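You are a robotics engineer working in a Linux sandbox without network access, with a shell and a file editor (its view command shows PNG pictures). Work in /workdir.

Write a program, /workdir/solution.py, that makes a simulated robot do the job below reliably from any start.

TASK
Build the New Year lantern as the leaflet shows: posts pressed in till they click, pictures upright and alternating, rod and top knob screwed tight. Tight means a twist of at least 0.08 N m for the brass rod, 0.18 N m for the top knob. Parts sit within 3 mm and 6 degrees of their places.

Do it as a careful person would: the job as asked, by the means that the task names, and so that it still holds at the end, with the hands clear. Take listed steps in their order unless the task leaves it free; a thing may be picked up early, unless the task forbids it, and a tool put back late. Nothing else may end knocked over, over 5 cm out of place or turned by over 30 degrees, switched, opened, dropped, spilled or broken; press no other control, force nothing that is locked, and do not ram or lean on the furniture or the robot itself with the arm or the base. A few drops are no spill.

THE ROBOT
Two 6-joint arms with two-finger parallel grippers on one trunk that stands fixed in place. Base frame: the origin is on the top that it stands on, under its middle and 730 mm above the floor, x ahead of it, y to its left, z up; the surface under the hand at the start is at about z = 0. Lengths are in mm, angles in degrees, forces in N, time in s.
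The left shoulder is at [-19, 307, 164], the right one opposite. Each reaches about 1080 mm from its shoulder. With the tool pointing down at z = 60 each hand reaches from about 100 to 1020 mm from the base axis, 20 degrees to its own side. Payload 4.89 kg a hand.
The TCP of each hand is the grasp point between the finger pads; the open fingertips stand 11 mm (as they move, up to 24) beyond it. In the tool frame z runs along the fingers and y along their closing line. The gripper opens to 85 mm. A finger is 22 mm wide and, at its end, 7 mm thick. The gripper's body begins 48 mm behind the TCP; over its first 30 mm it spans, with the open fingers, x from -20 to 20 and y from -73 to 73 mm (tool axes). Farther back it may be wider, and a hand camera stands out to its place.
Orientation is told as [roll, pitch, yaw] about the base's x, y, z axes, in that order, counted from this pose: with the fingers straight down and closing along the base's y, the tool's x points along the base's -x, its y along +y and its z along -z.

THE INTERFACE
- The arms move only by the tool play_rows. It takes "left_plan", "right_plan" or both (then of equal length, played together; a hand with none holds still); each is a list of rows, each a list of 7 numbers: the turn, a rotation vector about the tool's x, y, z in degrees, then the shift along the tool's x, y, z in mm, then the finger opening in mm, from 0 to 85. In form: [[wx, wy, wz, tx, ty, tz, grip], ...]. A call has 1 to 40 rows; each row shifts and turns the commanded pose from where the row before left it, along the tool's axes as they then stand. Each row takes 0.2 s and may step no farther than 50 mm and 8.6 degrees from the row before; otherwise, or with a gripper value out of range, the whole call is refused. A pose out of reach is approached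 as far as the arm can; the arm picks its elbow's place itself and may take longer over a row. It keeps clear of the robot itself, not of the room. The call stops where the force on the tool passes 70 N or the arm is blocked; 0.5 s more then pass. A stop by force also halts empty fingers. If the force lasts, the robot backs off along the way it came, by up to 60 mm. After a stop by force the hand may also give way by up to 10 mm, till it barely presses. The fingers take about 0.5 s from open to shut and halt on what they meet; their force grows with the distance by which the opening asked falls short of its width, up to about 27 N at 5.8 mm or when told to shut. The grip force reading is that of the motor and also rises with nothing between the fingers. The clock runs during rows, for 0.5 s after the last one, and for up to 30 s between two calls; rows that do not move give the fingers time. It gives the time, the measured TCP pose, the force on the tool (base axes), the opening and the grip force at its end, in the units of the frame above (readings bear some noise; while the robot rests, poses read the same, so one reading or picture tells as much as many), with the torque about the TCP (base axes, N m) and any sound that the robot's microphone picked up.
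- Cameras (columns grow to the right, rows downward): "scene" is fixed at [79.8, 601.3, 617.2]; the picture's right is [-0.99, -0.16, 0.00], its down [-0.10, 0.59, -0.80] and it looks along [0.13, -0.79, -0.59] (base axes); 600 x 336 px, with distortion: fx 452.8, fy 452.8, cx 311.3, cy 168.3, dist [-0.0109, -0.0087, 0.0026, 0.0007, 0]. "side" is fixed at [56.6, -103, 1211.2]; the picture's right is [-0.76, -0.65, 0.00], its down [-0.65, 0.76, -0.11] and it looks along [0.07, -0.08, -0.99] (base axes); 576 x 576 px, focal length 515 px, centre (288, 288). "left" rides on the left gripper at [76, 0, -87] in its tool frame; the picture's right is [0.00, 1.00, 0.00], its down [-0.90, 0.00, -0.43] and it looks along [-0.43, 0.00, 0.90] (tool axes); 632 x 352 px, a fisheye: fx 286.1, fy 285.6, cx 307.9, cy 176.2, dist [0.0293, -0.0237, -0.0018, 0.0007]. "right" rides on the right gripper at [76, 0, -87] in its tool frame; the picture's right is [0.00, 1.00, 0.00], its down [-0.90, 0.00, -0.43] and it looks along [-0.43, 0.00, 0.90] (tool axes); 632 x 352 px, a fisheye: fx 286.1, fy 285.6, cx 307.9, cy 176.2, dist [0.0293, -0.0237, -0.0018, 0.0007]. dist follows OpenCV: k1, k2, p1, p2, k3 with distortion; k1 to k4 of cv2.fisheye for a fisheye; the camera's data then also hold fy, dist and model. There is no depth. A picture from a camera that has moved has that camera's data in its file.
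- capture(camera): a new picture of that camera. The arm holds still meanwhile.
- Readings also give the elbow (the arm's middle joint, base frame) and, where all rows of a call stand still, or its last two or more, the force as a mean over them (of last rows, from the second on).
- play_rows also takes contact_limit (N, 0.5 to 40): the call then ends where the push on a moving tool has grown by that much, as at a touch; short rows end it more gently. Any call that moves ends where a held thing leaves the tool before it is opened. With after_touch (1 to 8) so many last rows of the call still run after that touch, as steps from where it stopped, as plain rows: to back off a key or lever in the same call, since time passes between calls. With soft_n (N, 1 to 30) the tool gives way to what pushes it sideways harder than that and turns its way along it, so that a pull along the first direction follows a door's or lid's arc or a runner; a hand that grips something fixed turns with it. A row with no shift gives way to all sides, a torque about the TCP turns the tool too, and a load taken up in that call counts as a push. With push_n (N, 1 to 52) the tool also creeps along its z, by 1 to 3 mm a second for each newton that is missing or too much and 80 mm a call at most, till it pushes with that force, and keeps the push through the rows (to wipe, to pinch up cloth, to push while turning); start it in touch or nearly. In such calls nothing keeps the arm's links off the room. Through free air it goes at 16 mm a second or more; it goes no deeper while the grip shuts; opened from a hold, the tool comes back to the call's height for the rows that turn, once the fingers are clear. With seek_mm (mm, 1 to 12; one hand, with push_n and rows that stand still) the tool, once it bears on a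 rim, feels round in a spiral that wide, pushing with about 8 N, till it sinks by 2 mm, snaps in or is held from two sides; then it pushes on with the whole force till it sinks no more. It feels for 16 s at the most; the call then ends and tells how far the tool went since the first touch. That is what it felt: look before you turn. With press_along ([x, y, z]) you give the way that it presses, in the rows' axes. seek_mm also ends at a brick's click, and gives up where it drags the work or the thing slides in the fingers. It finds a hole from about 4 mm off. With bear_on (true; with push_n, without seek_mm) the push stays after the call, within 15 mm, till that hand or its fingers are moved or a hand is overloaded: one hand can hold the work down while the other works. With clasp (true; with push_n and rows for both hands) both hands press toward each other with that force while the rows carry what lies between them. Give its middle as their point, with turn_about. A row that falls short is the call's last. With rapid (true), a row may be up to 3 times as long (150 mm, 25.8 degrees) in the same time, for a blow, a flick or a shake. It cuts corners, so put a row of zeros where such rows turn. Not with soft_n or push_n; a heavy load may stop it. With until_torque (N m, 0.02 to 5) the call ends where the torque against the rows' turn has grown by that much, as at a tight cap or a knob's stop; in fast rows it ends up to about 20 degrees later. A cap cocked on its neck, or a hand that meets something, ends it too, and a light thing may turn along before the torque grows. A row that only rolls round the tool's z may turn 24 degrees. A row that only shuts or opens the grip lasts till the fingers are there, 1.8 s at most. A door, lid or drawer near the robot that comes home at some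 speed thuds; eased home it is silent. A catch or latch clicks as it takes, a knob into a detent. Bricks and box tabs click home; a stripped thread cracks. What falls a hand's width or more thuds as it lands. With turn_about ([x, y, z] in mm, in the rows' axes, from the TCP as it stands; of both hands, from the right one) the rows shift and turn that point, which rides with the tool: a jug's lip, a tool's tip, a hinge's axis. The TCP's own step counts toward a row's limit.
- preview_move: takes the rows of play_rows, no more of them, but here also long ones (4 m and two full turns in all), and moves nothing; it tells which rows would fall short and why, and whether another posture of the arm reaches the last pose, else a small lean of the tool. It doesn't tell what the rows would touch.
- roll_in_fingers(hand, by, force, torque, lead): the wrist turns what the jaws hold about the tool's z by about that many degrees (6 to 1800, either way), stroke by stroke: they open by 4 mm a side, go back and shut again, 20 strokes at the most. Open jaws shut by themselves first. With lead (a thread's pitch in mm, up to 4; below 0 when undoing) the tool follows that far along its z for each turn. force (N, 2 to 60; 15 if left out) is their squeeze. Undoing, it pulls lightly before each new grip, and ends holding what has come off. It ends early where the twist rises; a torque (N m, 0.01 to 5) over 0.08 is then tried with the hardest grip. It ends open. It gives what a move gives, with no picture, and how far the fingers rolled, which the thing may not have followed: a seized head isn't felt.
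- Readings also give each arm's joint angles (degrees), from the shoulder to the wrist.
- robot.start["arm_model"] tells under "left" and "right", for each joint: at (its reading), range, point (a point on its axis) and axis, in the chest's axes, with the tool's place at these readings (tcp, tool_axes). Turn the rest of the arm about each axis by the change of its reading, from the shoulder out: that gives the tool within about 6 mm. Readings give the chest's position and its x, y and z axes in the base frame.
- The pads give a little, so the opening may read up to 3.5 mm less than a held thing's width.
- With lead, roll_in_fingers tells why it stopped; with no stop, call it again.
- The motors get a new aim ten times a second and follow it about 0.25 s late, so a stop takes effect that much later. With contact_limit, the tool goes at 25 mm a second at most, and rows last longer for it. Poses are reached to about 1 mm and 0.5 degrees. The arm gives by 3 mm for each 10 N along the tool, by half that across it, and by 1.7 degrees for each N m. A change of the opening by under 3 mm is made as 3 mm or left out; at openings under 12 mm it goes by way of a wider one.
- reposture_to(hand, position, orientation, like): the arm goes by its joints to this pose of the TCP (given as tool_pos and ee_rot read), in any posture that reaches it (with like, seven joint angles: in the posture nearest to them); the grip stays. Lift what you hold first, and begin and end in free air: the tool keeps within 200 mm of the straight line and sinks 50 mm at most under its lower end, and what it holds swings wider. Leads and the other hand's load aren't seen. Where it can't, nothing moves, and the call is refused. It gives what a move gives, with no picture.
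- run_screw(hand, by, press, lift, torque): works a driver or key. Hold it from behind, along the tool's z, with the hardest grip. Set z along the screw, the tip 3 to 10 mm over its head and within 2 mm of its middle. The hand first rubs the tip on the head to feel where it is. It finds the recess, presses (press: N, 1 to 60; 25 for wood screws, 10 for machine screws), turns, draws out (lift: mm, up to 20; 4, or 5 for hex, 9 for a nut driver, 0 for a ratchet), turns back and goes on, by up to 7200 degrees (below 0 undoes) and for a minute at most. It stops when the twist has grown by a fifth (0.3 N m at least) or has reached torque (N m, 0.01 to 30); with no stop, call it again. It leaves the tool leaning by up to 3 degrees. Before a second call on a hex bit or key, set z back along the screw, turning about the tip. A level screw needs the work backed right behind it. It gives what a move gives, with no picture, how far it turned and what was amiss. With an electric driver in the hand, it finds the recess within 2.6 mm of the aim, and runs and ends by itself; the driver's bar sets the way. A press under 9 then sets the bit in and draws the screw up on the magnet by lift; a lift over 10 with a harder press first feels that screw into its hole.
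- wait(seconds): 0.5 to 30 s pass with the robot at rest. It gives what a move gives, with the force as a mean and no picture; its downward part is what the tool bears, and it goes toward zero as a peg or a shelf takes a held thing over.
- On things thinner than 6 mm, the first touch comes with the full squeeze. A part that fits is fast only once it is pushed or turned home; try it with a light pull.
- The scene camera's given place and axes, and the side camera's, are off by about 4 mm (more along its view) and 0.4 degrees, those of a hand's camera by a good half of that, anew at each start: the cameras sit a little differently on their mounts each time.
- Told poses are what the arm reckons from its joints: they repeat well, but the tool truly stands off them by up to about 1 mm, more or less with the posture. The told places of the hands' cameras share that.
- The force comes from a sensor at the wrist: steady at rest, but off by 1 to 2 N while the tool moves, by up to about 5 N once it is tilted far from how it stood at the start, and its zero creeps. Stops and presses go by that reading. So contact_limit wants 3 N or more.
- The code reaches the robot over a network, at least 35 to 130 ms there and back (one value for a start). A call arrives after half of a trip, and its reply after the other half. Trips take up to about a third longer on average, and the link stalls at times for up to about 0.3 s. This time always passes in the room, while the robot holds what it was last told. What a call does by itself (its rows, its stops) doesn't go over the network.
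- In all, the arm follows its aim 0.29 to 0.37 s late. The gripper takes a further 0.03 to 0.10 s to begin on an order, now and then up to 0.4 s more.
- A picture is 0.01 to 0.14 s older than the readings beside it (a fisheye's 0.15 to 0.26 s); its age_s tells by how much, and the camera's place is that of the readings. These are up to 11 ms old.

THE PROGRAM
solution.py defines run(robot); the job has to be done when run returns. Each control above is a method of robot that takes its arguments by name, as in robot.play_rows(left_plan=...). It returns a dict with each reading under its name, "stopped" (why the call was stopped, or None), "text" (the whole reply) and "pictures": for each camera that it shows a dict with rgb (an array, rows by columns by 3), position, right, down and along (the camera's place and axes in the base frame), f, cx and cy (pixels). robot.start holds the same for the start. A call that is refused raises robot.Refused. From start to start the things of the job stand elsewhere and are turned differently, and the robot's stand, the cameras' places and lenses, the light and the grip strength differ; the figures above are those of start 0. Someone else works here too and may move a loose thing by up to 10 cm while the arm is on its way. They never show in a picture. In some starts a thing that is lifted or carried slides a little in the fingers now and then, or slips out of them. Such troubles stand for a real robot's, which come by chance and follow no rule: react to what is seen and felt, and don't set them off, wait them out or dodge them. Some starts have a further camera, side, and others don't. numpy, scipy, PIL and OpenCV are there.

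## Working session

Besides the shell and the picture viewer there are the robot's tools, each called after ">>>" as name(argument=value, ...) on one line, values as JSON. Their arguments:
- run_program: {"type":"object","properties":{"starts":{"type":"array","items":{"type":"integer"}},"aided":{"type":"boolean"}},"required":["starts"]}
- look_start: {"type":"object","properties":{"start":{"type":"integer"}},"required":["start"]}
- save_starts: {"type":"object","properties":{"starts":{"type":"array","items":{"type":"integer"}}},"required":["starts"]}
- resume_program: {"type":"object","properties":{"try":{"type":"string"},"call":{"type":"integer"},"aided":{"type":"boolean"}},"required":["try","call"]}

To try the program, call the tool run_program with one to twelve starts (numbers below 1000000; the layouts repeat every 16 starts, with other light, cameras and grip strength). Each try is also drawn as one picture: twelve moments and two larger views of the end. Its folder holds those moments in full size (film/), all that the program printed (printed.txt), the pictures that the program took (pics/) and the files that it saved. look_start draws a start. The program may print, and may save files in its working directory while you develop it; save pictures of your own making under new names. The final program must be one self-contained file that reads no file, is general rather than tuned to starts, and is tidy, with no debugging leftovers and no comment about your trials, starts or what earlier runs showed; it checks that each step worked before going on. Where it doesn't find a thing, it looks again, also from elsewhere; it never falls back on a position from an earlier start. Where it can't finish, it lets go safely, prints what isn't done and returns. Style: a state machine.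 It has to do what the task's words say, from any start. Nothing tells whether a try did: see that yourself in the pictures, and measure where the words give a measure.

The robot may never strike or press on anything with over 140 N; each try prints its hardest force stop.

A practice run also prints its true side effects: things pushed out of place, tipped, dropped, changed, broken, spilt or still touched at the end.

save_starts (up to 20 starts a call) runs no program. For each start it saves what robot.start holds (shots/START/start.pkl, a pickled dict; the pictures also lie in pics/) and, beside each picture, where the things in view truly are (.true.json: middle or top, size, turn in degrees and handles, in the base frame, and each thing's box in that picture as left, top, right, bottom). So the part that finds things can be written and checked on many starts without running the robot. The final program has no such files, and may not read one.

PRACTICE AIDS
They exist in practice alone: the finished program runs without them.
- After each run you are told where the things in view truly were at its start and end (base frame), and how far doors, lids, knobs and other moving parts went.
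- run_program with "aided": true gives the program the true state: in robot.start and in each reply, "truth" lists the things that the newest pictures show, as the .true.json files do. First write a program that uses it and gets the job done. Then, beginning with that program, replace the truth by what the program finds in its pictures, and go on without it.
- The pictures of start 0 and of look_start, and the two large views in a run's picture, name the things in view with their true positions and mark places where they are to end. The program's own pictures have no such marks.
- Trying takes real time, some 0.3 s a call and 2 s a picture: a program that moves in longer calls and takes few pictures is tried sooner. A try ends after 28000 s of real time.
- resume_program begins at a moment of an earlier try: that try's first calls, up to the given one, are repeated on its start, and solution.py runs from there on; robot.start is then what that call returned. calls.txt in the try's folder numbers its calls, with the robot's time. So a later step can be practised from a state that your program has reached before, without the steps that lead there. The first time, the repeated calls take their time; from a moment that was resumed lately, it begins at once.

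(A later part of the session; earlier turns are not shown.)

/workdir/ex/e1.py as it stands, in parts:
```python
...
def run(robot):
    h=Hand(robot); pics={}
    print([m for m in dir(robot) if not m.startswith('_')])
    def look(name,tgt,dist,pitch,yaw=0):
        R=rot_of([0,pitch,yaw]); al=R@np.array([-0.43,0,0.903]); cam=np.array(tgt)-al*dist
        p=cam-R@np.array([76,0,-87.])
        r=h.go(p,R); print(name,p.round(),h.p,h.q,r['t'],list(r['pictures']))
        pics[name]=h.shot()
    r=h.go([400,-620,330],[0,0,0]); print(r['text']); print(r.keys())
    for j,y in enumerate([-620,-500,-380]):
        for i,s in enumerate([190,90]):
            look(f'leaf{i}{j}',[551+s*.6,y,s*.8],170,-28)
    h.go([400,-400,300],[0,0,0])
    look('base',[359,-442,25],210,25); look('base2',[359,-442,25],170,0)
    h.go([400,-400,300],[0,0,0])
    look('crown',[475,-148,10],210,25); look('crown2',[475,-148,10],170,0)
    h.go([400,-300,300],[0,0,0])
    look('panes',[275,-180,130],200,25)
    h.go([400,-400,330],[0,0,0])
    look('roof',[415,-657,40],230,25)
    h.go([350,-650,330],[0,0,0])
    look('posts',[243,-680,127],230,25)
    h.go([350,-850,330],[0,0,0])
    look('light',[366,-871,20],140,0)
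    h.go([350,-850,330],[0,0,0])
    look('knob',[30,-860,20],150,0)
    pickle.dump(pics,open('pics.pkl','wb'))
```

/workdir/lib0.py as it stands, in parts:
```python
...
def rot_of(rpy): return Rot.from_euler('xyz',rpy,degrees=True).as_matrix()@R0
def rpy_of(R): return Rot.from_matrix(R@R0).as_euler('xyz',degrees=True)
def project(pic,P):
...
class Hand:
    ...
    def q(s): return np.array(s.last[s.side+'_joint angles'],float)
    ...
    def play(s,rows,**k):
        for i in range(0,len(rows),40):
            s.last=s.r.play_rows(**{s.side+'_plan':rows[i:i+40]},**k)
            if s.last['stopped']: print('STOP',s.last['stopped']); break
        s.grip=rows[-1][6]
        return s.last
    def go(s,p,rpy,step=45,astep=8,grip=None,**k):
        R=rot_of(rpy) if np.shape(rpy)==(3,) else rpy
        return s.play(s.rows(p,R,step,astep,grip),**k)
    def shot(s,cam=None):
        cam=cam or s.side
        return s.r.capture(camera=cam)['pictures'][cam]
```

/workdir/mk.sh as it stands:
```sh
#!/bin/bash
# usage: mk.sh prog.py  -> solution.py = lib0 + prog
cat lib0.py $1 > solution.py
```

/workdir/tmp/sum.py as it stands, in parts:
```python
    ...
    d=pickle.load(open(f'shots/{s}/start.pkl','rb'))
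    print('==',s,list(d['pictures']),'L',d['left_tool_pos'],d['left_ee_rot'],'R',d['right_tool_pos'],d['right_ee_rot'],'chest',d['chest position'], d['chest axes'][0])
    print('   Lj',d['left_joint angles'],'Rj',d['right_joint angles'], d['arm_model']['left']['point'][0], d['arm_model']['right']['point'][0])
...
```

View /workdir/tmp/a.png

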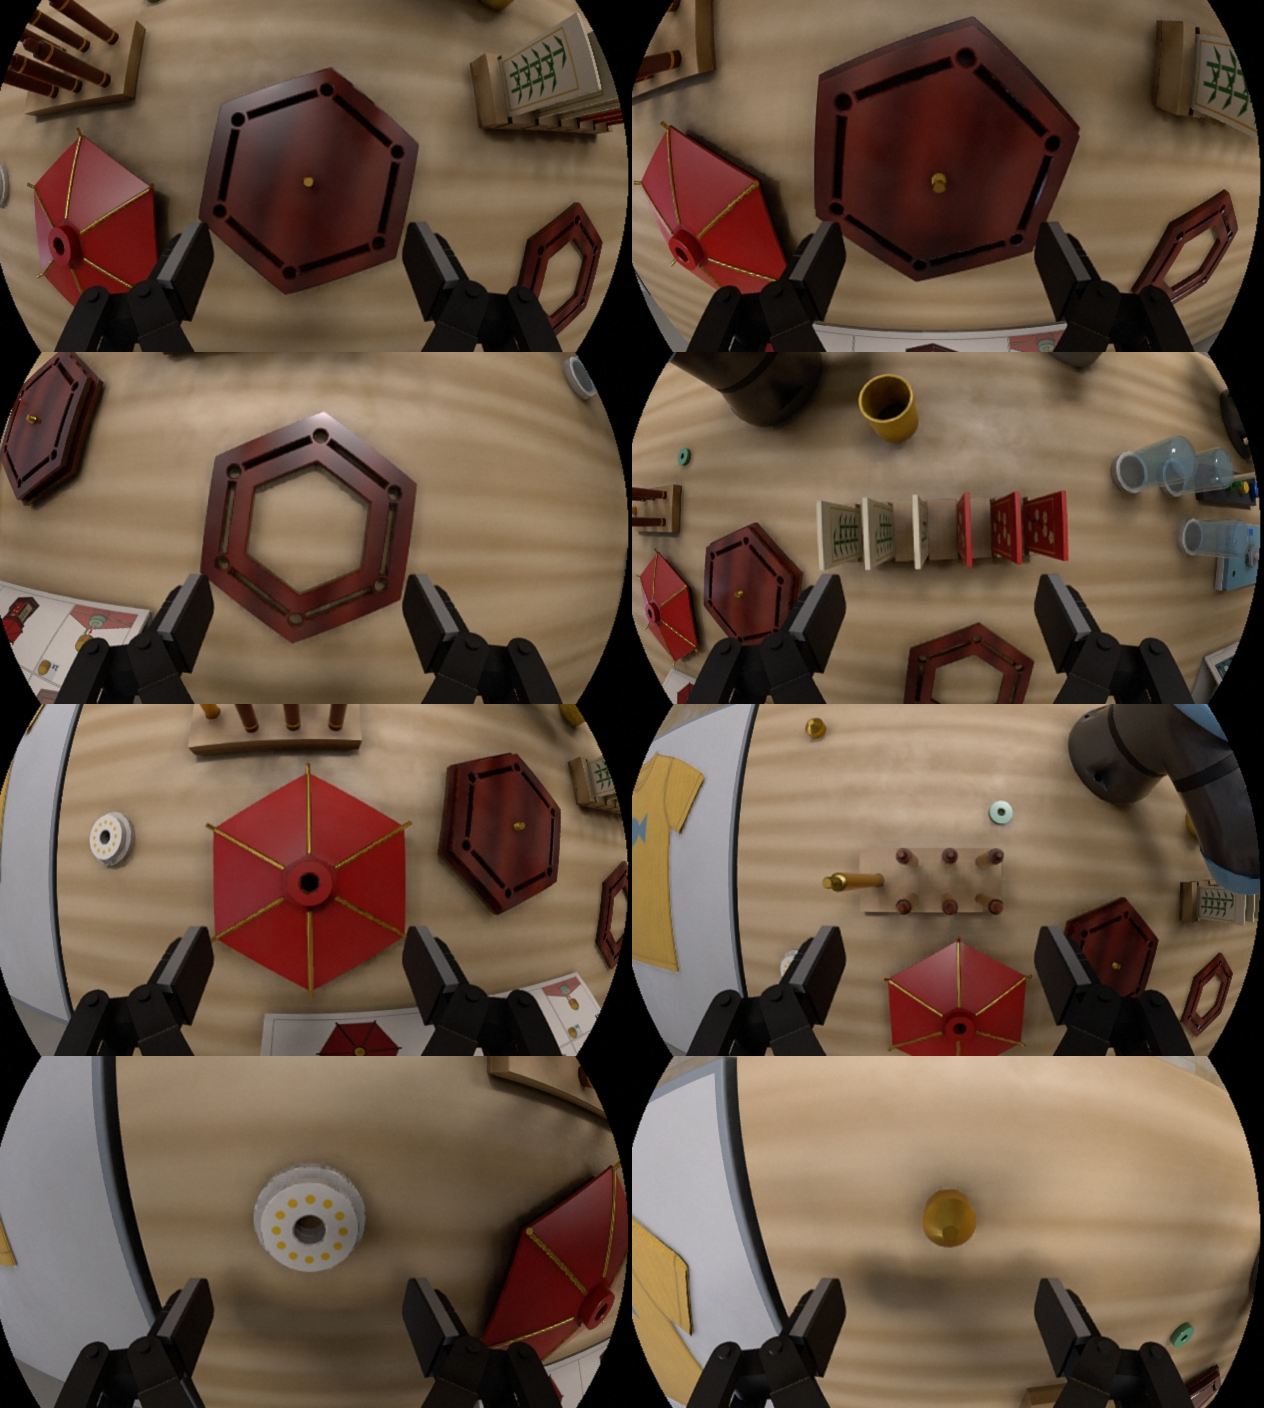

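```bash
cd /workdir && cat > tmp/lay.py <<'E'
import pickle,json,glob,numpy as np,cv2,sys
def things(s):
    seen={}
    for f in glob.glob(f'/workdir/shots/{s}/pics/*.true.json'):
        for t in json.load(open(f))['things']: seen[(t['name'],tuple(t['centre']))]=t
    return list(seen.values())
if __name__=='__main__':
  ims=[]
  for s in range(16):
    d=pickle.load(open(f'shots/{s}/start.pkl','rb'))
    k=0.3; im=np.full((240,420,3),255,np.uint8)
    px=lambda x,y:(int((280-y)*k),int((700-x)*k))
    cv2.circle(im,px(60,-420),int(75*k),(100,100,100),-1); cv2.circle(im,px(60,-420),int(210*k),(0,0,255),1)
    q1=np.radians(d['right_joint angles'][0]+90); cv2.line(im,px(60,-420),px(60+160*np.cos(q1),-420+160*np.sin(q1)),(200,150,100),int(120*k))
    for t in things(s):
        c=t['centre']; n=t['name']
        if 'pane' in n:
            a=np.radians(t['yaw']); e=26*np.array([np.cos(a),np.sin(a)]); cv2.line(im,px(*(c[:2]-e)),px(*(c[:2]+e)),(0,0,200) if 'blo' in n else (0,150,0),2)
        else:
            cv2.circle(im,px(*c[:2]),max(2,int(t['size'][0]/2*k)),(0,0,0),-1 if t['size'][0]<20 else 1)
            if t['size'][0]>20: cv2.putText(im,n.split()[-1][:4] if 'ring' not in n else n[:4],px(c[0],c[1]+40),0,0.35,(150,0,0))
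        if 'post' in n:
            a=np.radians(t['yaw']); o=-42*np.array([np.cos(a),np.sin(a)])
            cv2.circle(im,px(*(c[:2]+o)),2,(0,0,0),-1)
    cv2.putText(im,str(s),(5,20),0,0.7,(0,0,0),2); cv2.rectangle(im,(0,0),(419,239),(0,0,0)); ims.append(im)
  cv2.imwrite('tmp/a.png',np.vstack([np.hstack(ims[i:i+4]) for i in range(0,16,4)]))
E
python3 tmp/lay.py
```

```text
(no output)
```

View /workdir/tmp/a.png

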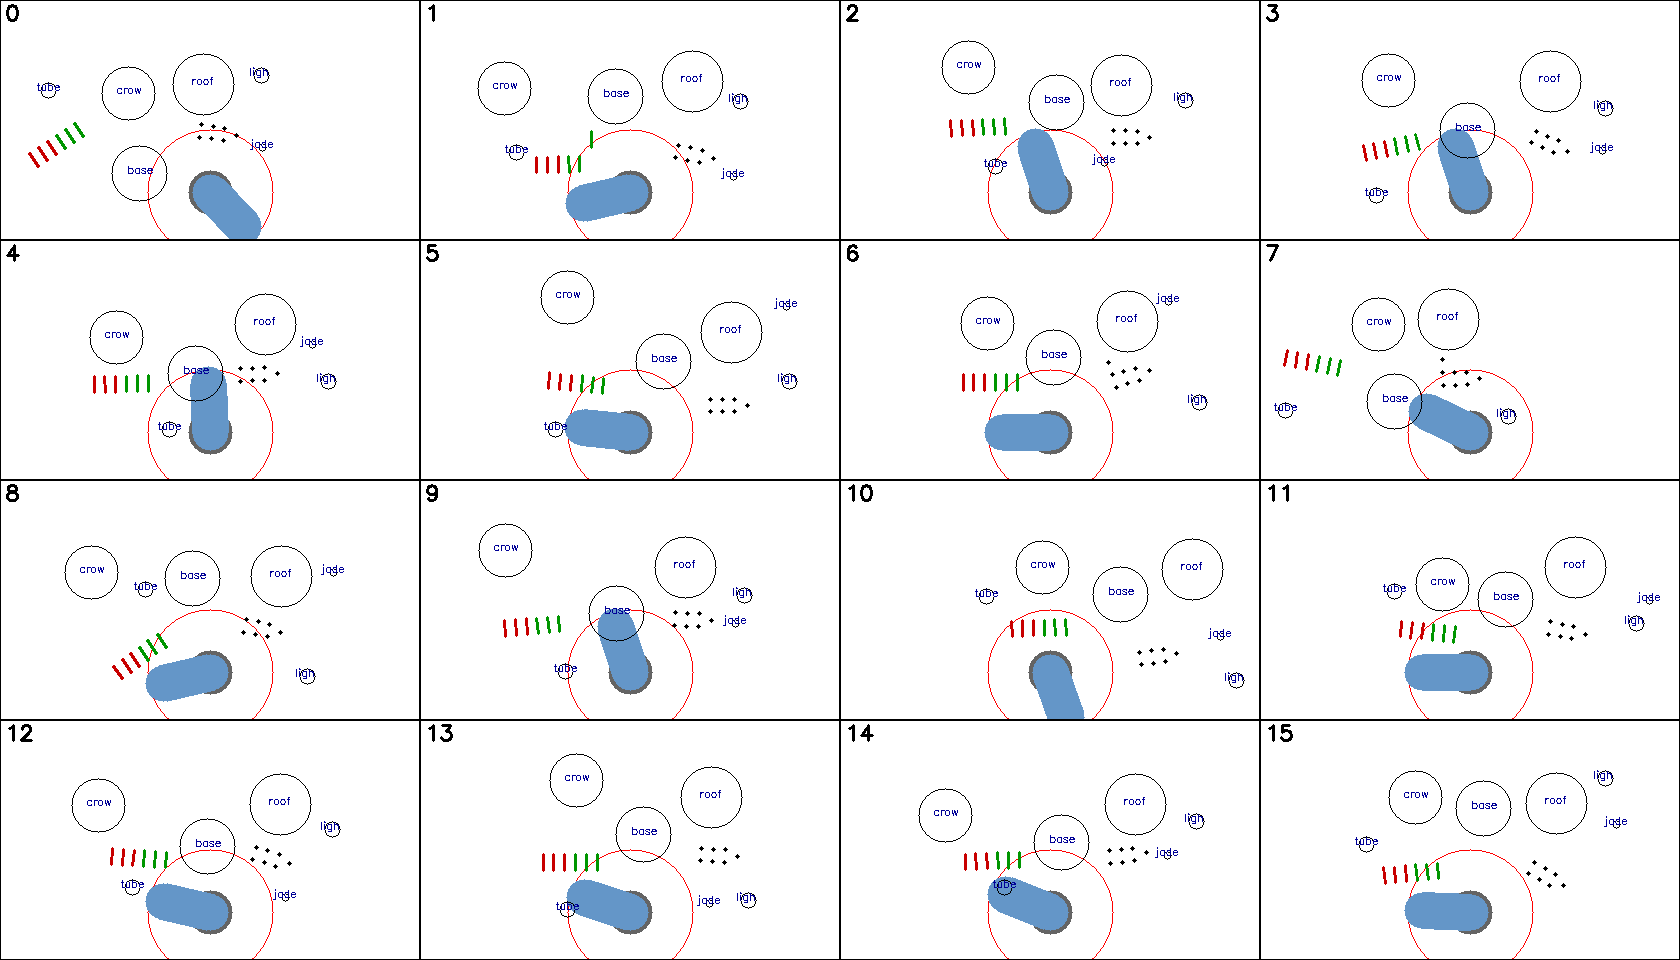

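>>> save_starts(starts=[16,17,18,19,20,21,22,23,24,25,26,27,28,29,30,31,33,49,40,100001])

```text
shots/16: start.pkl, pics/000_scene.true.json, pics/000_right.true.json, pics/000_left.true.json, pics/000_side.true.json
shots/17: start.pkl, pics/000_scene.true.json, pics/000_right.true.json, pics/000_left.true.json, pics/000_side.true.json
shots/18: start.pkl, pics/000_scene.true.json, pics/000_right.true.json, pics/000_left.true.json, pics/000_side.true.json
shots/19: start.pkl, pics/000_scene.true.json, pics/000_right.true.json, pics/000_left.true.json, pics/000_side.true.json
shots/20: start.pkl, pics/000_scene.true.json, pics/000_right.true.json, pics/000_left.true.json, pics/000_side.true.json
shots/21: start.pkl, pics/000_scene.true.json, pics/000_right.true.json, pics/000_left.true.json, pics/000_side.true.json
shots/22: start.pkl, pics/000_scene.true.json, pics/000_right.true.json, pics/000_left.true.json, pics/000_side.true.json
shots/23: start.pkl, pics/000_scene.true.json, pics/000_right.true.json, pics/000_left.true.json, pics/000_side.true.json
shots/24: start.pkl, pics/000_scene.true.json, pics/000_right.true.json, pics/000_left.true.json, pics/000_side.true.json
shots/25: start.pkl, pics/000_scene.true.json, pics/000_right.true.json, pics/000_left.true.json, pics/000_side.true.json
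shots/26: start.pkl, pics/000_scene.true.json, pics/000_right.true.json, pics/000_left.true.json, pics/000_side.true.json
shots/27: start.pkl, pics/000_scene.true.json, pics/000_right.true.json, pics/000_left.true.json, pics/000_side.true.json
shots/28: start.pkl, pics/000_scene.true.json, pics/000_right.true.json, pics/000_left.true.json, pics/000_side.true.json
shots/29: start.pkl, pics/000_scene.true.json, pics/000_right.true.json, pics/000_left.true.json, pics/000_side.true.json
shots/30: start.pkl, pics/000_scene.true.json, pics/000_right.true.json, pics/000_left.true.json, pics/000_side.true.json
shots/31: start.pkl, pics/000_scene.true.json, pics/000_right.true.json, pics/000_left.true.json, pics/000_side.true.json
shots/33: start.pkl, pics/000_scene.true.json, pics/000_right.true.json, pics/000_left.true.json, pics/000_side.true.json
shots/49: start.pkl, pics/000_scene.true.json, pics/000_right.true.json, pics/000_left.true.json, pics/000_side.true.json
shots/40: start.pkl, pics/000_scene.true.json, pics/000_right.true.json, pics/000_left.true.json, pics/000_side.true.json
shots/100001: start.pkl, pics/000_scene.true.json, pics/000_right.true.json, pics/000_left.true.json, pics/000_side.true.json
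```

```bash
cd /workdir && python3 - <<'E'
import pickle,sys
sys.path.insert(0,'tmp')
from lay import things
for s in [1,17,33,49,100001,8,24,40,0,16,5,21,10,26,7,23,11,27]:
    d=pickle.load(open(f'shots/{s}/start.pkl','rb'))
    T=things(s)
    print(s,list(d['pictures']),d['right_tool_pos'],d['right_joint angles'][:2],d['left_tool_pos'],[t['centre'][:2] for t in T if 'base' in t['name']],[(t['centre'],t['tilt']) for t in T if t['tilt']], d['pictures']['scene']['position'])
E
cat > ex/e2.py <<'E'
def run(robot):
    h=Hand(robot); L=Hand(robot,'left')
    L.go([450,300,400],[0,0,0])
    h.go([560,-282,400],[0,0,0])
    for a in range(0,-100,-6):
        t=math.radians(a); p=np.array([60+500*math.cos(t)-134*math.sin(t),-420+500*math.sin(t)+134*math.cos(t),400])
        r=h.go(p,[0,0,0],step=15)
        s=robot.capture(camera='scene') if a%12==0 else r
        print(a,h.q[0],r['right_contact_force'],[(t['centre'],t['tilt']) for t in s['truth'] if 'pane' in t['name']] if a%12==0 else '', [l for l in r['text'].split('\n') if not l.startswith(('left','right','chest','t:'))])
E
./mk.sh ex/e2.py
```

```text
1 ['scene', 'right', 'left', 'side'] [373.5, -202.0, 168.0] [14.3, -13.1] [471.8, -51.8, 298.8] [[378.0, -373.0]] [([153.0, -251.0, 69.0], 3), ([236.0, -290.0, 29.0], 93)] [  512.9 -1276.5   543.1]
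17 ['scene', 'right', 'left', 'side'] [374.1, -202.1, 168.3] [14.3, -13.1] [384.3, -58.1, 299.7] [[378.0, -373.0]] [([153.0, -251.0, 69.0], 3), ([236.0, -290.0, 29.0], 93)] [  579.7 -1230.    596.8]
33 ['scene', 'right', 'left', 'side'] [373.8, -202.2, 168.4] [14.3, -13.1] [384.1, -58.0, 336.5] [[378.0, -373.0]] [([153.0, -251.0, 69.0], 3), ([236.0, -290.0, 29.0], 93)] [  620.5 -1245.1   515.5]
49 ['scene', 'right', 'left', 'side'] [499.1, -169.2, 169.2] [14.3, 4.9] [388.6, 0.5, 354.7] [[378.0, -373.0]] [([153.0, -251.0, 69.0], 3), ([236.0, -290.0, 29.0], 93)] [  668.7 -1244.8   453.5]
100001 ['scene', 'right', 'left', 'side'] [499.6, -170.3, 168.7] [14.3, 5.0] [382.5, -66.8, 265.4] [[378.0, -373.0]] [([153.0, -251.0, 69.0], 3), ([236.0, -290.0, 29.0], 93)] [ 353.9  -47.  1529. ]
8 ['scene', 'right', 'left', 'side'] [374.1, -202.0, 167.5] [14.3, -13.0] [472.8, -40.5, 288.3] [[372.0, -363.0]] [([143.0, -227.0, 69.0], 3)] [  414.3 -1366.3   431.2]
24 ['scene', 'right', 'left', 'side'] [373.8, -201.9, 167.5] [14.3, -13.0] [558.7, -47.4, 304.5] [[372.0, -363.0]] [([143.0, -227.0, 69.0], 3)] [205.1 640.6 376.7]
40 ['scene', 'right', 'left', 'side'] [373.4, -202.0, 167.5] [14.2, -13.1] [384.1, -57.1, 354.9] [[372.0, -363.0]] [([143.0, -227.0, 69.0], 3)] [460.5 569.6 506.8]
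0 ['scene', 'right', 'left', 'side'] [358.1, -919.6, 299.0] [134.1, -80.1] [473.9, -31.6, 265.3] [[122.0, -184.0]] [] [ 79.8 601.3 617.2]
16 ['scene', 'right', 'left', 'side'] [503.4, -529.8, 337.2] [-31.0, -7.5] [384.8, -54.5, 313.3] [[122.0, -184.0]] [] [101.3 681.5 444.7]
5 ['scene', 'right', 'left', 'side'] [242.0, -303.8, 358.3] [-5.7, -44.7] [384.3, -57.5, 308.0] [[294.0, -530.0]] [] [-203.3 -427.1 1491. ]
21 ['scene', 'right', 'left', 'side'] [242.4, -303.8, 346.9] [-5.7, -45.2] [561.1, -1.5, 344.1] [[294.0, -530.0]] [] [-160.6 -407.5 1512.8]
10 ['scene', 'right', 'left', 'side'] [70.8, -851.6, 410.3] [109.5, -75.1] [561.1, -2.2, 333.3] [[320.0, -655.0]] [] [ -51.2 -268.  1236.7]
26 ['scene', 'right', 'left', 'side'] [653.5, -282.4, 271.2] [0.3, 14.7] [388.2, -5.9, 349.0] [[320.0, -655.0]] [] [ -158.2 -1429.9   616.2]
7 ['scene', 'right', 'left', 'side'] [373.4, -418.5, 296.2] [-25.1, -29.4] [472.8, -40.2, 273.8] [[162.0, -169.0]] [] [ 13.7 691.2 406.9]
23 ['scene', 'right', 'left', 'side'] [211.0, -326.1, 305.9] [-17.0, -55.2] [467.4, -83.7, 349.1] [[162.0, -169.0]] [] [ 81.3 651.8 561.4]
11 ['scene', 'right', 'left', 'side'] [653.5, -282.2, 271.9] [0.4, 14.6] [474.4, -15.9, 261.3] [[303.0, -537.0]] [] [ -23.2 -750.6 1104.5]
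27 ['scene', 'right', 'left', 'side'] [266.8, -281.9, 277.0] [1.1, -41.4] [386.5, -41.9, 340.8] [[303.0, -537.0]] [] [ 368.6 -723.3 1150.7]
```

>>> run_program(starts=[11], aided=true)

```text
start 11: the program ran to its end; ended at 31 s after 28 calls; force stops 0; side effects: ln pane5 is still touched; picture: runs/004_start11/film.png
truly, at the start (base frame, mm): lantern base middle [303.0, -537.0, 19.0], turned -178.0 degrees; light ring middle [223.0, -975.0, 10.0], turned 176.0 degrees; shade tube middle [327.0, -167.0, 35.0], turned -85.0 degrees; lantern crown middle [353.0, -329.0, 5.0], turned 86.0 degrees; blossom pane middle [203.0, -190.0, 69.0], turned -6.0 degrees; blossom pane middle [199.0, -225.0, 69.0], turned -6.0 degrees; blossom pane middle [196.0, -261.0, 69.0], turned -6.0 degrees; bamboo pane middle [192.0, -297.0, 69.0], turned -6.0 degrees; bamboo pane middle [189.0, -333.0, 69.0], turned -6.0 degrees; bamboo pane middle [185.0, -369.0, 69.0], turned -6.0 degrees; lantern roof middle [407.0, -773.0, 28.0], turned 80.0 degrees; jade ring middle [297.0, -1018.0, 5.0], turned 34.0 degrees; brass rod middle [185.0, -804.0, 92.0], turned 170.0 degrees; lantern post middle [186.0, -680.0, 69.0], turned 170.0 degrees; lantern post middle [178.0, -720.0, 69.0], turned 170.0 degrees; lantern post middle [171.0, -759.0, 69.0], turned 170.0 degrees
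truly, at the end (base frame, mm): lantern base middle [303.0, -537.0, 19.0], turned -178.0 degrees; light ring middle [223.0, -975.0, 10.0], turned 176.0 degrees; shade tube middle [327.0, -167.0, 35.0], turned -85.0 degrees; lantern crown middle [353.0, -329.0, 5.0], turned 86.0 degrees; blossom pane middle [192.0, -327.0, 69.0], turned -3.0 degrees; blossom pane middle [190.0, -361.0, 69.0], turned -3.0 degrees; blossom pane middle [283.0, -288.0, 40.0], turned 18.0 degrees; bamboo pane middle [302.0, -286.0, 12.0], turned -87.0 degrees; bamboo pane middle [299.0, -326.0, 15.0], turned -89.0 degrees; bamboo pane middle [181.0, -509.0, 69.0], turned -3.0 degrees; lantern roof middle [407.0, -773.0, 28.0], turned 80.0 degrees; jade ring middle [297.0, -1018.0, 5.0], turned 34.0 degrees; brass rod middle [185.0, -804.0, 92.0], turned 170.0 degrees; lantern post middle [186.0, -680.0, 69.0], turned 170.0 degrees; lantern post middle [178.0, -720.0, 69.0], turned 170.0 degrees; lantern post middle [171.0, -759.0, 69.0], turned 170.0 degrees
0 0.0 [0.9, 0.7, -0.6] [([203.0, -190.0, 69.0], 0), ([199.0, -225.0, 69.0], 0), ([196.0, -261.0, 69.0], 0), ([192.0, -297.0, 69.0], 0), ([189.0, -333.0, 69.0], 0), ([185.0, -369.0, 69.0], 0)] []
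-6 -6.1 [-0.1, -0.2, -0.5]  []
-12 -11.9 [0.7, -0.2, 0.0] [([203.0, -190.0, 69.0], 0), ([199.0, -225.0, 69.0], 0), ([196.0, -261.0, 69.0], 0), ([192.0, -297.0, 69.0], 0), ([189.0, -333.0, 69.0], 0), ([185.0, -369.0, 69.0], 0)] []
-18 -18.0 [0.3, -0.2, -0.3]  []
-24 -23.8 [-0.4, 0.4, -0.3] [([202.0, -194.0, 69.0], 0), ([200.0, -230.0, 69.0], 0), ([204.0, -264.0, 71.0], 6), ([208.0, -305.0, 72.0], 10), ([198.0, -341.0, 71.0], 6), ([190.0, -374.0, 69.0], 0)] []
-30 -30.0 [1.1, 0.2, 0.4]  []
-36 -35.9 [0.4, 0.3, -0.2] [([200.0, -199.0, 69.0], 0), ([198.0, -235.0, 69.0], 0), ([215.0, -269.0, 73.0], 15), ([222.0, -310.0, 74.0], 21), ([215.0, -346.0, 74.0], 19), ([193.0, -381.0, 69.0], 3)] []
-42 -42.1 [0.3, -0.3, -0.4]  []
-48 -48.0 [0.5, 0.2, 0.4] [([189.0, -219.0, 69.0], 0), ([190.0, -253.0, 69.0], 2), ([282.0, -282.0, 40.0], 90), ([302.0, -286.0, 12.0], 90), ([298.0, -324.0, 15.0], 90), ([200.0, -401.0, 69.0], 3)] []
-54 -54.0 [0.8, -0.2, -0.1]  []
-60 -60.0 [0.5, -0.3, -0.5] [([182.0, -243.0, 69.0], 0), ([185.0, -277.0, 69.0], 3), ([282.0, -288.0, 40.0], 90), ([302.0, -286.0, 12.0], 90), ([298.0, -326.0, 15.0], 90), ([202.0, -425.0, 69.0], 3)] []
-66 -66.0 [0.4, 0.1, -0.9]  []
-72 -71.9 [0.3, 0.4, 0.0] [([184.0, -270.0, 69.0], 0), ([186.0, -304.0, 69.0], 3), ([282.0, -288.0, 40.0], 90), ([302.0, -286.0, 12.0], 90), ([298.0, -326.0, 15.0], 90), ([200.0, -452.0, 69.0], 3)] []
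-78 -78.0 [0.4, -0.3, -0.1]  []
-84 -84.0 [0.0, 0.1, -0.6] [([188.0, -299.0, 69.0], 0), ([189.0, -333.0, 69.0], 3), ([282.0, -288.0, 40.0], 90), ([302.0, -286.0, 12.0], 90), ([298.0, -326.0, 15.0], 90), ([193.0, -481.0, 69.0], 3)] []
-90 -90.1 [0.6, -0.1, -0.6]  []
-96 -96.0 [1.3, -0.4, -0.1] [([192.0, -327.0, 69.0], 0), ([190.0, -361.0, 69.0], 3), ([283.0, -288.0, 40.0], 90), ([302.0, -286.0, 12.0], 90), ([299.0, -326.0, 15.0], 90), ([181.0, -509.0, 69.0], 3)] []
```

```bash
cd /workdir && cat >> lib0.py <<'E'
Z=np.array([0,0,1.]); MIR=np.diag([1.,-1,1])
def fk(q,side='right',links=False):
    q1,q2,_,q4,q5,q6,q7=np.radians(q)
    a=np.array([math.cos(q1),math.sin(q1),0]); n=np.array([-a[1],a[0],0])
    B=np.array([60,-420,164.]); S=B+138*n; E=S+425*(math.sin(q2)*a+math.cos(q2)*Z)
    W1=E-131*n+392*(math.sin(q2+q4)*a+math.cos(q2+q4)*Z); W2=W1+127*n; ps=q2+q4-q5
    u=math.cos(ps)*a-math.sin(ps)*Z; v=-(math.sin(ps)*a+math.cos(ps)*Z); W3=W2+100*u
    z=v*math.sin(q6)+n*math.cos(q6); x0=-u; y0=np.cross(z,x0)
    x=x0*math.cos(q7)+y0*math.sin(q7); R=np.stack([x,np.cross(z,x),z],1); p=W3+242*z
    if side=='left': p=MIR@p; R=MIR@R@MIR
    return p,R
def ik(p,R,side='right'):
    if side=='left': p=MIR@p; R=MIR@R@MIR
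    z=R[:,2]; W=p-242*z-np.array([60,-420,164.]); rho=math.hypot(W[0],W[1])
    if rho<135: return None
    q1=math.atan2(W[1],W[0])-math.asin(134/rho)
    a=np.array([math.cos(q1),math.sin(q1),0]); n=np.array([-a[1],a[0],0])
    q6=math.acos(np.clip(z@n,-1,1)); u=np.cross(z,n); u/=np.linalg.norm(u)+1e-12
    W2=W-100*u; r,h=W2@a,W2[2]; c=(r*r+h*h-425**2-392**2)/(2*425*392)
    if abs(c)>1: return None
    q4=math.acos(c); q2=math.atan2(r,h)-math.atan2(392*math.sin(q4),425+392*c)
    ps=math.atan2(-u[2],u@a); q5=q2+q4-ps
    q7=math.atan2(R[:,0]@np.cross(z,-u),R[:,0]@-u)
    return np.degrees([q1,q2,0,q4,q5,q6,q7])
E
python3 - <<'E'
import pickle,glob,json
from lib0 import *
ims=[]
for s in list(range(32)):
    d=pickle.load(open(f'shots/{s}/start.pkl','rb'))
    if s<4:
      for side in ('left','right'):
        q=d['arm_model'][side]['at']; p,R=fk(q,side)
        print(side,(p-d[side+'_tool_pos']).round(1),rpy_of(R).round(2),np.round(ik(p,R,side)-q,1))
    side='right'
    R=rot_of(d[side+'_ee_rot']); pic=d['pictures'][side]
    if s<12: print((R.T@(pic['position']-d[side+'_tool_pos'])).round(1),(R.T@pic['along']).round(4),(R.T@pic['right']).round(4),pic['f'],pic['cx'],pic['cy'],pic['dist'],d['right_finger_gap'])
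    ims.append(pic['rgb'][205:300,140:230,::-1])
cv2.imwrite('tmp/a.png',cv2.resize(np.vstack([np.hstack(ims[i:i+8]) for i in (0,8)]),None,fx=2,fy=2,interpolation=cv2.INTER_NEAREST))
for q,p in (([-38.8,7.4,0,112.6,142.1,72.9,-35.5],[635.9,-619.8,212.4]),([-58.8,-12.5,0,115.6,89.2,110.9,-56.2],[273.1,-679.9,246.5])):
    print(fk(q)[0]-p,rpy_of(fk(q)[1]))
E
```

```text
left [-0.3  0.1 -0. ] [-0.03  0.02 -0.01] [-0.  0.  0. -0. -0.  0. -0.]
right [ 0. -0. -0.] [-0.  0.  0.] [-206.6   90.5    0.    44.7  135.2    0.  -206.6]
[ 77.2  -1.  -86.5] [-4.297e-01 -7.000e-04  9.030e-01] [-2.e-04  1.e+00  7.e-04] 286.1 307.9 176.2 [ 0.0293 -0.0237 -0.0018  0.0007] 85.1
left [0.  0.2 0.2] [ 0.04 -0.02 -0.1 ] [ 0.  0.  0. -0. -0.  0.  0.]
right [0.  0.1 0.1] [-0.    0.02 -0.  ] [ 0.  0.  0. -0.  0.  0.  0.]
[ 74.7   1.3 -86.7] [-4.302e-01  7.000e-04  9.027e-01] [ 0.e+00  1.e+00 -9.e-04] 286.1 307.9 176.2 [ 0.0293 -0.0237 -0.0018  0.0007] 85.2
left [ 0.1 -0.2 -0.1] [-0.   -0.05 -0.01] [ 0.  0.  0. -0. -0.  0. -0.]
right [0.2 0.1 0.1] [-0.03 -0.02  0.01] [ 0.  0.  0. -0. -0.  0. -0.]
[ 73.7  -0.7 -86.3] [-0.4319 -0.0011  0.9019] [-1.0e-04  1.0e+00  1.1e-03] 286.1 307.9 176.2 [ 0.0293 -0.0237 -0.0018  0.0007] 85.1
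left [ 0.1 -0.  -0.2] [ 0.03  0.05 -0.04] [ 0.  0.  0. -0. -0.  0.  0.]
right [-0.   0.1  0.2] [-0.03  0.01  0.02] [ 0.  0.  0. -0. -0.  0.  0.]
[ 77.3   1.2 -86.7] [-4.301e-01  3.000e-04  9.028e-01] [6.e-04 1.e+00 0.e+00] 286.1 307.9 176.2 [ 0.0293 -0.0237 -0.0018  0.0007] 85.1
[ 75.6  -1.1 -86.7] [-4.293e-01  8.000e-04  9.031e-01] [-8.0e-04  1.0e+00 -1.3e-03] 286.1 307.9 176.2 [ 0.0293 -0.0237 -0.0018  0.0007] 85.2
[ 75.    1.6 -86.6] [-4.311e-01 -1.000e-04  9.023e-01] [4.e-04 1.e+00 4.e-04] 286.1 307.9 176.2 [ 0.0293 -0.0237 -0.0018  0.0007] 85.1
[ 74.5   0.3 -86.4] [-4.295e-01 -3.000e-04  9.031e-01] [0.002  1.     0.0013] 286.1 307.9 176.2 [ 0.0293 -0.0237 -0.0018  0.0007] 85.3
[ 74.    0.  -86.7] [-0.4289 -0.0011  0.9033] [1.0e-04 1.0e+00 1.3e-03] 286.1 307.9 176.2 [ 0.0293 -0.0237 -0.0018  0.0007] 85.2
[ 77.1   1.3 -86.5] [-4.311e-01  5.000e-04  9.024e-01] [-6.e-04  1.e+00 -7.e-04] 286.1 307.9 176.2 [ 0.0293 -0.0237 -0.0018  0.0007] 85.0
[ 77.2  -0.3 -86.5] [-4.294e-01  4.000e-04  9.032e-01] [1.e-03 1.e+00 1.e-04] 286.1 307.9 176.2 [ 0.0293 -0.0237 -0.0018  0.0007] 85.2
[ 77.2   0.3 -86.5] [-0.4303  0.0022  0.9026] [ 6.0e-04  1.0e+00 -2.1e-03] 286.1 307.9 176.2 [ 0.0293 -0.0237 -0.0018  0.0007] 85.2
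[ 73.8   0.2 -86.3] [-4.312e-01 -9.000e-04  9.023e-01] [-1.e-04  1.e+00  9.e-04] 286.1 307.9 176.2 [ 0.0293 -0.0237 -0.0018  0.0007] 85.1
[-0.08971912  0.08284914  0.37482872] [ 2.14831170e-01 -2.76775348e+01  1.05146136e-02]
[-0.04337432  0.12277527  0.09854761] [ 0.44133474 24.92304662  0.07341341]
```

View /workdir/tmp/a.png

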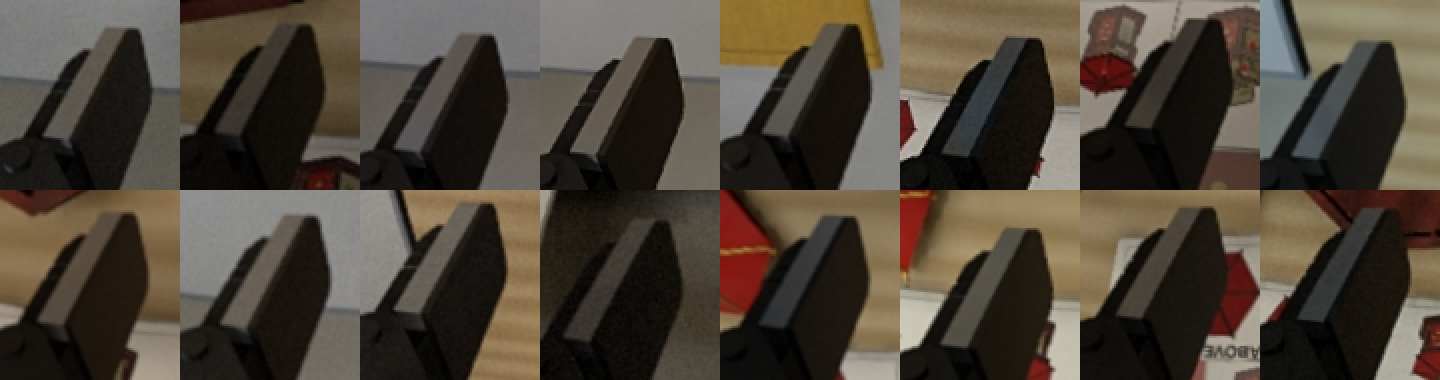

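```bash
cd /workdir && cat >> lib0.py <<'E'
def extra(r): return [l for l in r['text'].split('\n') if not l.startswith(('left_','right_','chest','t:','right joints','left joints'))]
def campose(tgt,dist,rpy):
    R=rot_of(rpy); al=R@np.array([-0.43,0,0.903]); cam=np.array(tgt)-al*dist
    return cam-R@np.array([76,0,-87.]),R
E
cat > ex/e3.py <<'E'
import pickle
def run(robot):
    h=Hand(robot); L=Hand(robot,'left'); pics={}
    def look(name,tgt,dist,rpy,hh=h):
        p,R=campose(tgt,dist,rpy)
        r=hh.go(p,R); print(name,p.round(),hh.p,hh.q,extra(r))
        pics[name]=hh.shot()
    L.go([450,250,400],[0,0,0])
    r=h.go([400,-620,330],[0,0,0])
    for d in ([0,0,0],[0,0,0],[.3,0,0],[.3,0,0],[.3,0,0],[0,1,0],[0,1,0],[0,0,2],[0,0,-2],[10,0,0],[-10,0,0],[0,0,0]):
        p=h.p; h.play([[0,0,0,*d,85]]); print(d,h.p,h.last['right_ee_rot'],h.last['t'])
    for i in range(4):
        h.go([400,-620,330],[0,0,0]); print('corr',h.p,h.last['right_ee_rot'])
    for j,y in enumerate([-600,-400]):
        look(f'leaf{j}',[551+290*.6,y,290*.8],175,[0,-20,0])
    h.go([400,-400,330],[0,0,0])
    for q in ([-20,-10,0,100,90,90,100],[10,0,0,80,80,90,10]):
        p,R=fk(q); r=robot.reposture_to(hand='right',position=list(p),orientation=list(rpy_of(R)),like=q); h.last=r; print('rep',r['t'],p,h.p,r['right_ee_rot'],h.q,extra(r))
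    h.go([450,-150,300],[0,0,0])
    look('g1',[450,-150,370],260,[-60,0,0],L)
    for k,(yaw,g) in enumerate([(0,85),(90,85),(90,40),(90,15),(90,0)]):
        h.go([450,-150,300],[0,0,yaw],grip=g); h.play([[0,0,0,0,0,0,g]]*3)
        if k==0: look('g1',[450,-150,370],260,[0,-64.5,-90],L)
        pics[f'g{k}']=L.shot(); pics[f'g{k}']['tool']=(h.p,h.R); pics[f'own{k}']=h.shot(); print(h.last['right_finger_gap'])
    pickle.dump(pics,open('pics.pkl','wb'))
E
sed -i "/look('g1',\[450,-150,370\],260,\[-60,0,0\],L)/d" ex/e3.py; ./mk.sh ex/e3.py
```

```text
(no output)
```

>>> run_program(starts=[2])

```text
start 2: the program ran to its end; ended at 54 s after 48 calls; force stops 0; side effects: none; picture: runs/005_start2/film.png
truly, at the start (base frame, mm): lantern base middle [359.0, -442.0, 19.0], turned -12.0 degrees; light ring middle [366.0, -871.0, 10.0], turned 89.0 degrees; shade tube middle [145.0, -237.0, 35.0], turned 46.0 degrees; lantern crown middle [475.0, -148.0, 5.0], turned -7.0 degrees; blossom pane middle [271.0, -91.0, 69.0], turned 3.0 degrees; blossom pane middle [273.0, -127.0, 69.0], turned 3.0 degrees; blossom pane middle [274.0, -162.0, 69.0], turned 3.0 degrees; bamboo pane middle [276.0, -198.0, 69.0], turned 3.0 degrees; bamboo pane middle [277.0, -234.0, 69.0], turned 3.0 degrees; bamboo pane middle [279.0, -270.0, 69.0], turned 3.0 degrees; lantern roof middle [415.0, -657.0, 28.0], turned -180.0 degrees; jade ring middle [159.0, -602.0, 5.0], turned -76.0 degrees; brass rod middle [243.0, -752.0, 92.0], turned 180.0 degrees; lantern post middle [222.0, -630.0, 69.0], turned 180.0 degrees; lantern post middle [222.0, -670.0, 69.0], turned 180.0 degrees; lantern post middle [221.0, -710.0, 69.0], turned 180.0 degrees
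truly, at the end (base frame, mm): lantern base middle [359.0, -442.0, 19.0], turned -12.0 degrees; light ring middle [366.0, -871.0, 10.0], turned 89.0 degrees; shade tube middle [145.0, -237.0, 35.0], turned 46.0 degrees; lantern crown middle [475.0, -148.0, 5.0], turned -7.0 degrees; blossom pane middle [271.0, -91.0, 69.0], turned 3.0 degrees; blossom pane middle [273.0, -127.0, 69.0], turned 3.0 degrees; blossom pane middle [274.0, -162.0, 69.0], turned 3.0 degrees; bamboo pane middle [276.0, -198.0, 69.0], turned 3.0 degrees; bamboo pane middle [277.0, -234.0, 69.0], turned 3.0 degrees; bamboo pane middle [279.0, -270.0, 69.0], turned 3.0 degrees; lantern roof middle [415.0, -657.0, 28.0], turned -180.0 degrees; jade ring middle [159.0, -602.0, 5.0], turned -76.0 degrees; brass rod middle [243.0, -752.0, 92.0], turned 180.0 degrees; lantern post middle [222.0, -630.0, 69.0], turned 180.0 degrees; lantern post middle [222.0, -670.0, 69.0], turned 180.0 degrees; lantern post middle [221.0, -710.0, 69.0], turned 180.0 degrees
[0, 0, 0] [ 400.1 -619.6  330. ] [0.0, 0.0, 0.0] 5.3
[0, 0, 0] [ 400.1 -619.6  330. ] [0.0, 0.0, 0.0] 6.2
[0.3, 0, 0] [ 400.1 -619.6  330. ] [0.0, 0.0, 0.0] 7.1
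[0.3, 0, 0] [ 400.1 -619.6  330.1] [0.0, 0.0, 0.0] 8.0
[0.3, 0, 0] [ 400.1 -619.6  330. ] [0.0, 0.0, 0.0] 8.9
[0, 1, 0] [ 399.1 -619.1  329.9] [0.0, 0.0, 0.0] 9.8
[0, 1, 0] [ 399.6 -618.2  330. ] [0.0, 0.0, 0.0] 10.7
[0, 0, 2] [ 399.6 -618.3  328.1] [0.0, 0.0, 0.0] 11.6
[0, 0, -2] [ 399.7 -618.1  330. ] [0.0, 0.0, 0.0] 12.5
[10, 0, 0] [ 389.4 -617.2  329.6] [0.0, -0.1, 0.0] 13.4
[-10, 0, 0] [ 400.1 -617.7  329.9] [0.0, 0.0, 0.0] 14.3
[0, 0, 0] [ 400.  -617.5  329.9] [0.0, 0.0, 0.0] 15.2
corr [ 399.6 -620.5  329.7] [0.0, 0.0, 0.0]
corr [ 400.1 -619.6  329.7] [0.0, 0.0, 0.0]
corr [ 400.  -619.6  330.7] [0.0, 0.0, 0.0]
corr [ 399.4 -620.7  329.8] [0.0, 0.0, 0.0]
leaf0 [ 701. -600.  299.] [ 701.9 -600.   299.1] [-31.   12.6   0.   89.4 119.4  79.8 -29.5] []
leaf1 [ 701. -400.  299.] [ 700.4 -399.4  299.2] [-11.7   9.    0.   94.4 123.   86.1 -11. ] []
rep 29.9 [ 498.80970639 -437.11385012  340.54329503] [ 498.9 -437.3  340.1] [-0.2, 0.1, -119.9] [-20.1  -9.9   0.   99.9  89.9  89.9  99.9] []
rep 32.5 [ 515.39167317 -203.63499524  415.07008565] [ 515.9 -203.3  415.6] [-0.1, 0.0, 0.1] [10.1  0.1  0.  79.8 79.8 90.1 10. ] []
g1 [450.  -1. 401.] [450.7  -1.5 400.8] [  9.8  -6.7   0.  113.5 126.   27.4 -68.5] []
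85.1
85.1
39.7
14.7
0.0
```

```bash
cd /workdir/runs/005_start2 && python3 - <<'E'
import pickle,cv2,numpy as np,sys
sys.path.insert(0,'/workdir')
from lib0 import *
P=pickle.load(open('pics.pkl','rb'))
def side(pic,ax,res=0.5):
    p,R=pic['tool']; gx=np.arange(-100,130,res); gz=np.arange(-170,40,res)
    Q=p+gx[None,:,None]*R[:,ax]+gz[:,None,None]*R[:,2]
    uv=project(pic,Q).astype(np.float32); im=cv2.remap(pic['rgb'],uv[...,0],uv[...,1],cv2.INTER_CUBIC)[...,::-1]
    im=(255*(im/255.)**0.55).astype(np.uint8).copy()
    for x in range(-100,130,20): cv2.line(im,(int((x+100)/res),0),(int((x+100)/res),999),(0,255,0) if x==0 else (255,200,0),1) if x in(0,) else [cv2.circle(im,(int((x+100)/res),int((z+170)/res)),1,(0,0,255) if z else (0,255,0),-1) for z in range(-160,40,20)]
    return im
a=np.hstack([side(P['g0'],0),side(P['g1'],1),side(P['g2'],1)]);b=np.hstack([side(P['g3'],1),side(P['g4'],1),cv2.resize(P['own4']['rgb'][:,130:515,::-1],(460,420))])
cv2.imwrite('/workdir/tmp/a.png',np.vstack([a,b]))
cv2.imwrite('/workdir/tmp/b.png',np.hstack([P[k]['rgb'][:240,:,::-1] for k in ('leaf0','leaf1')])[::-1,::-1])
E
```

```text
(no output)
```

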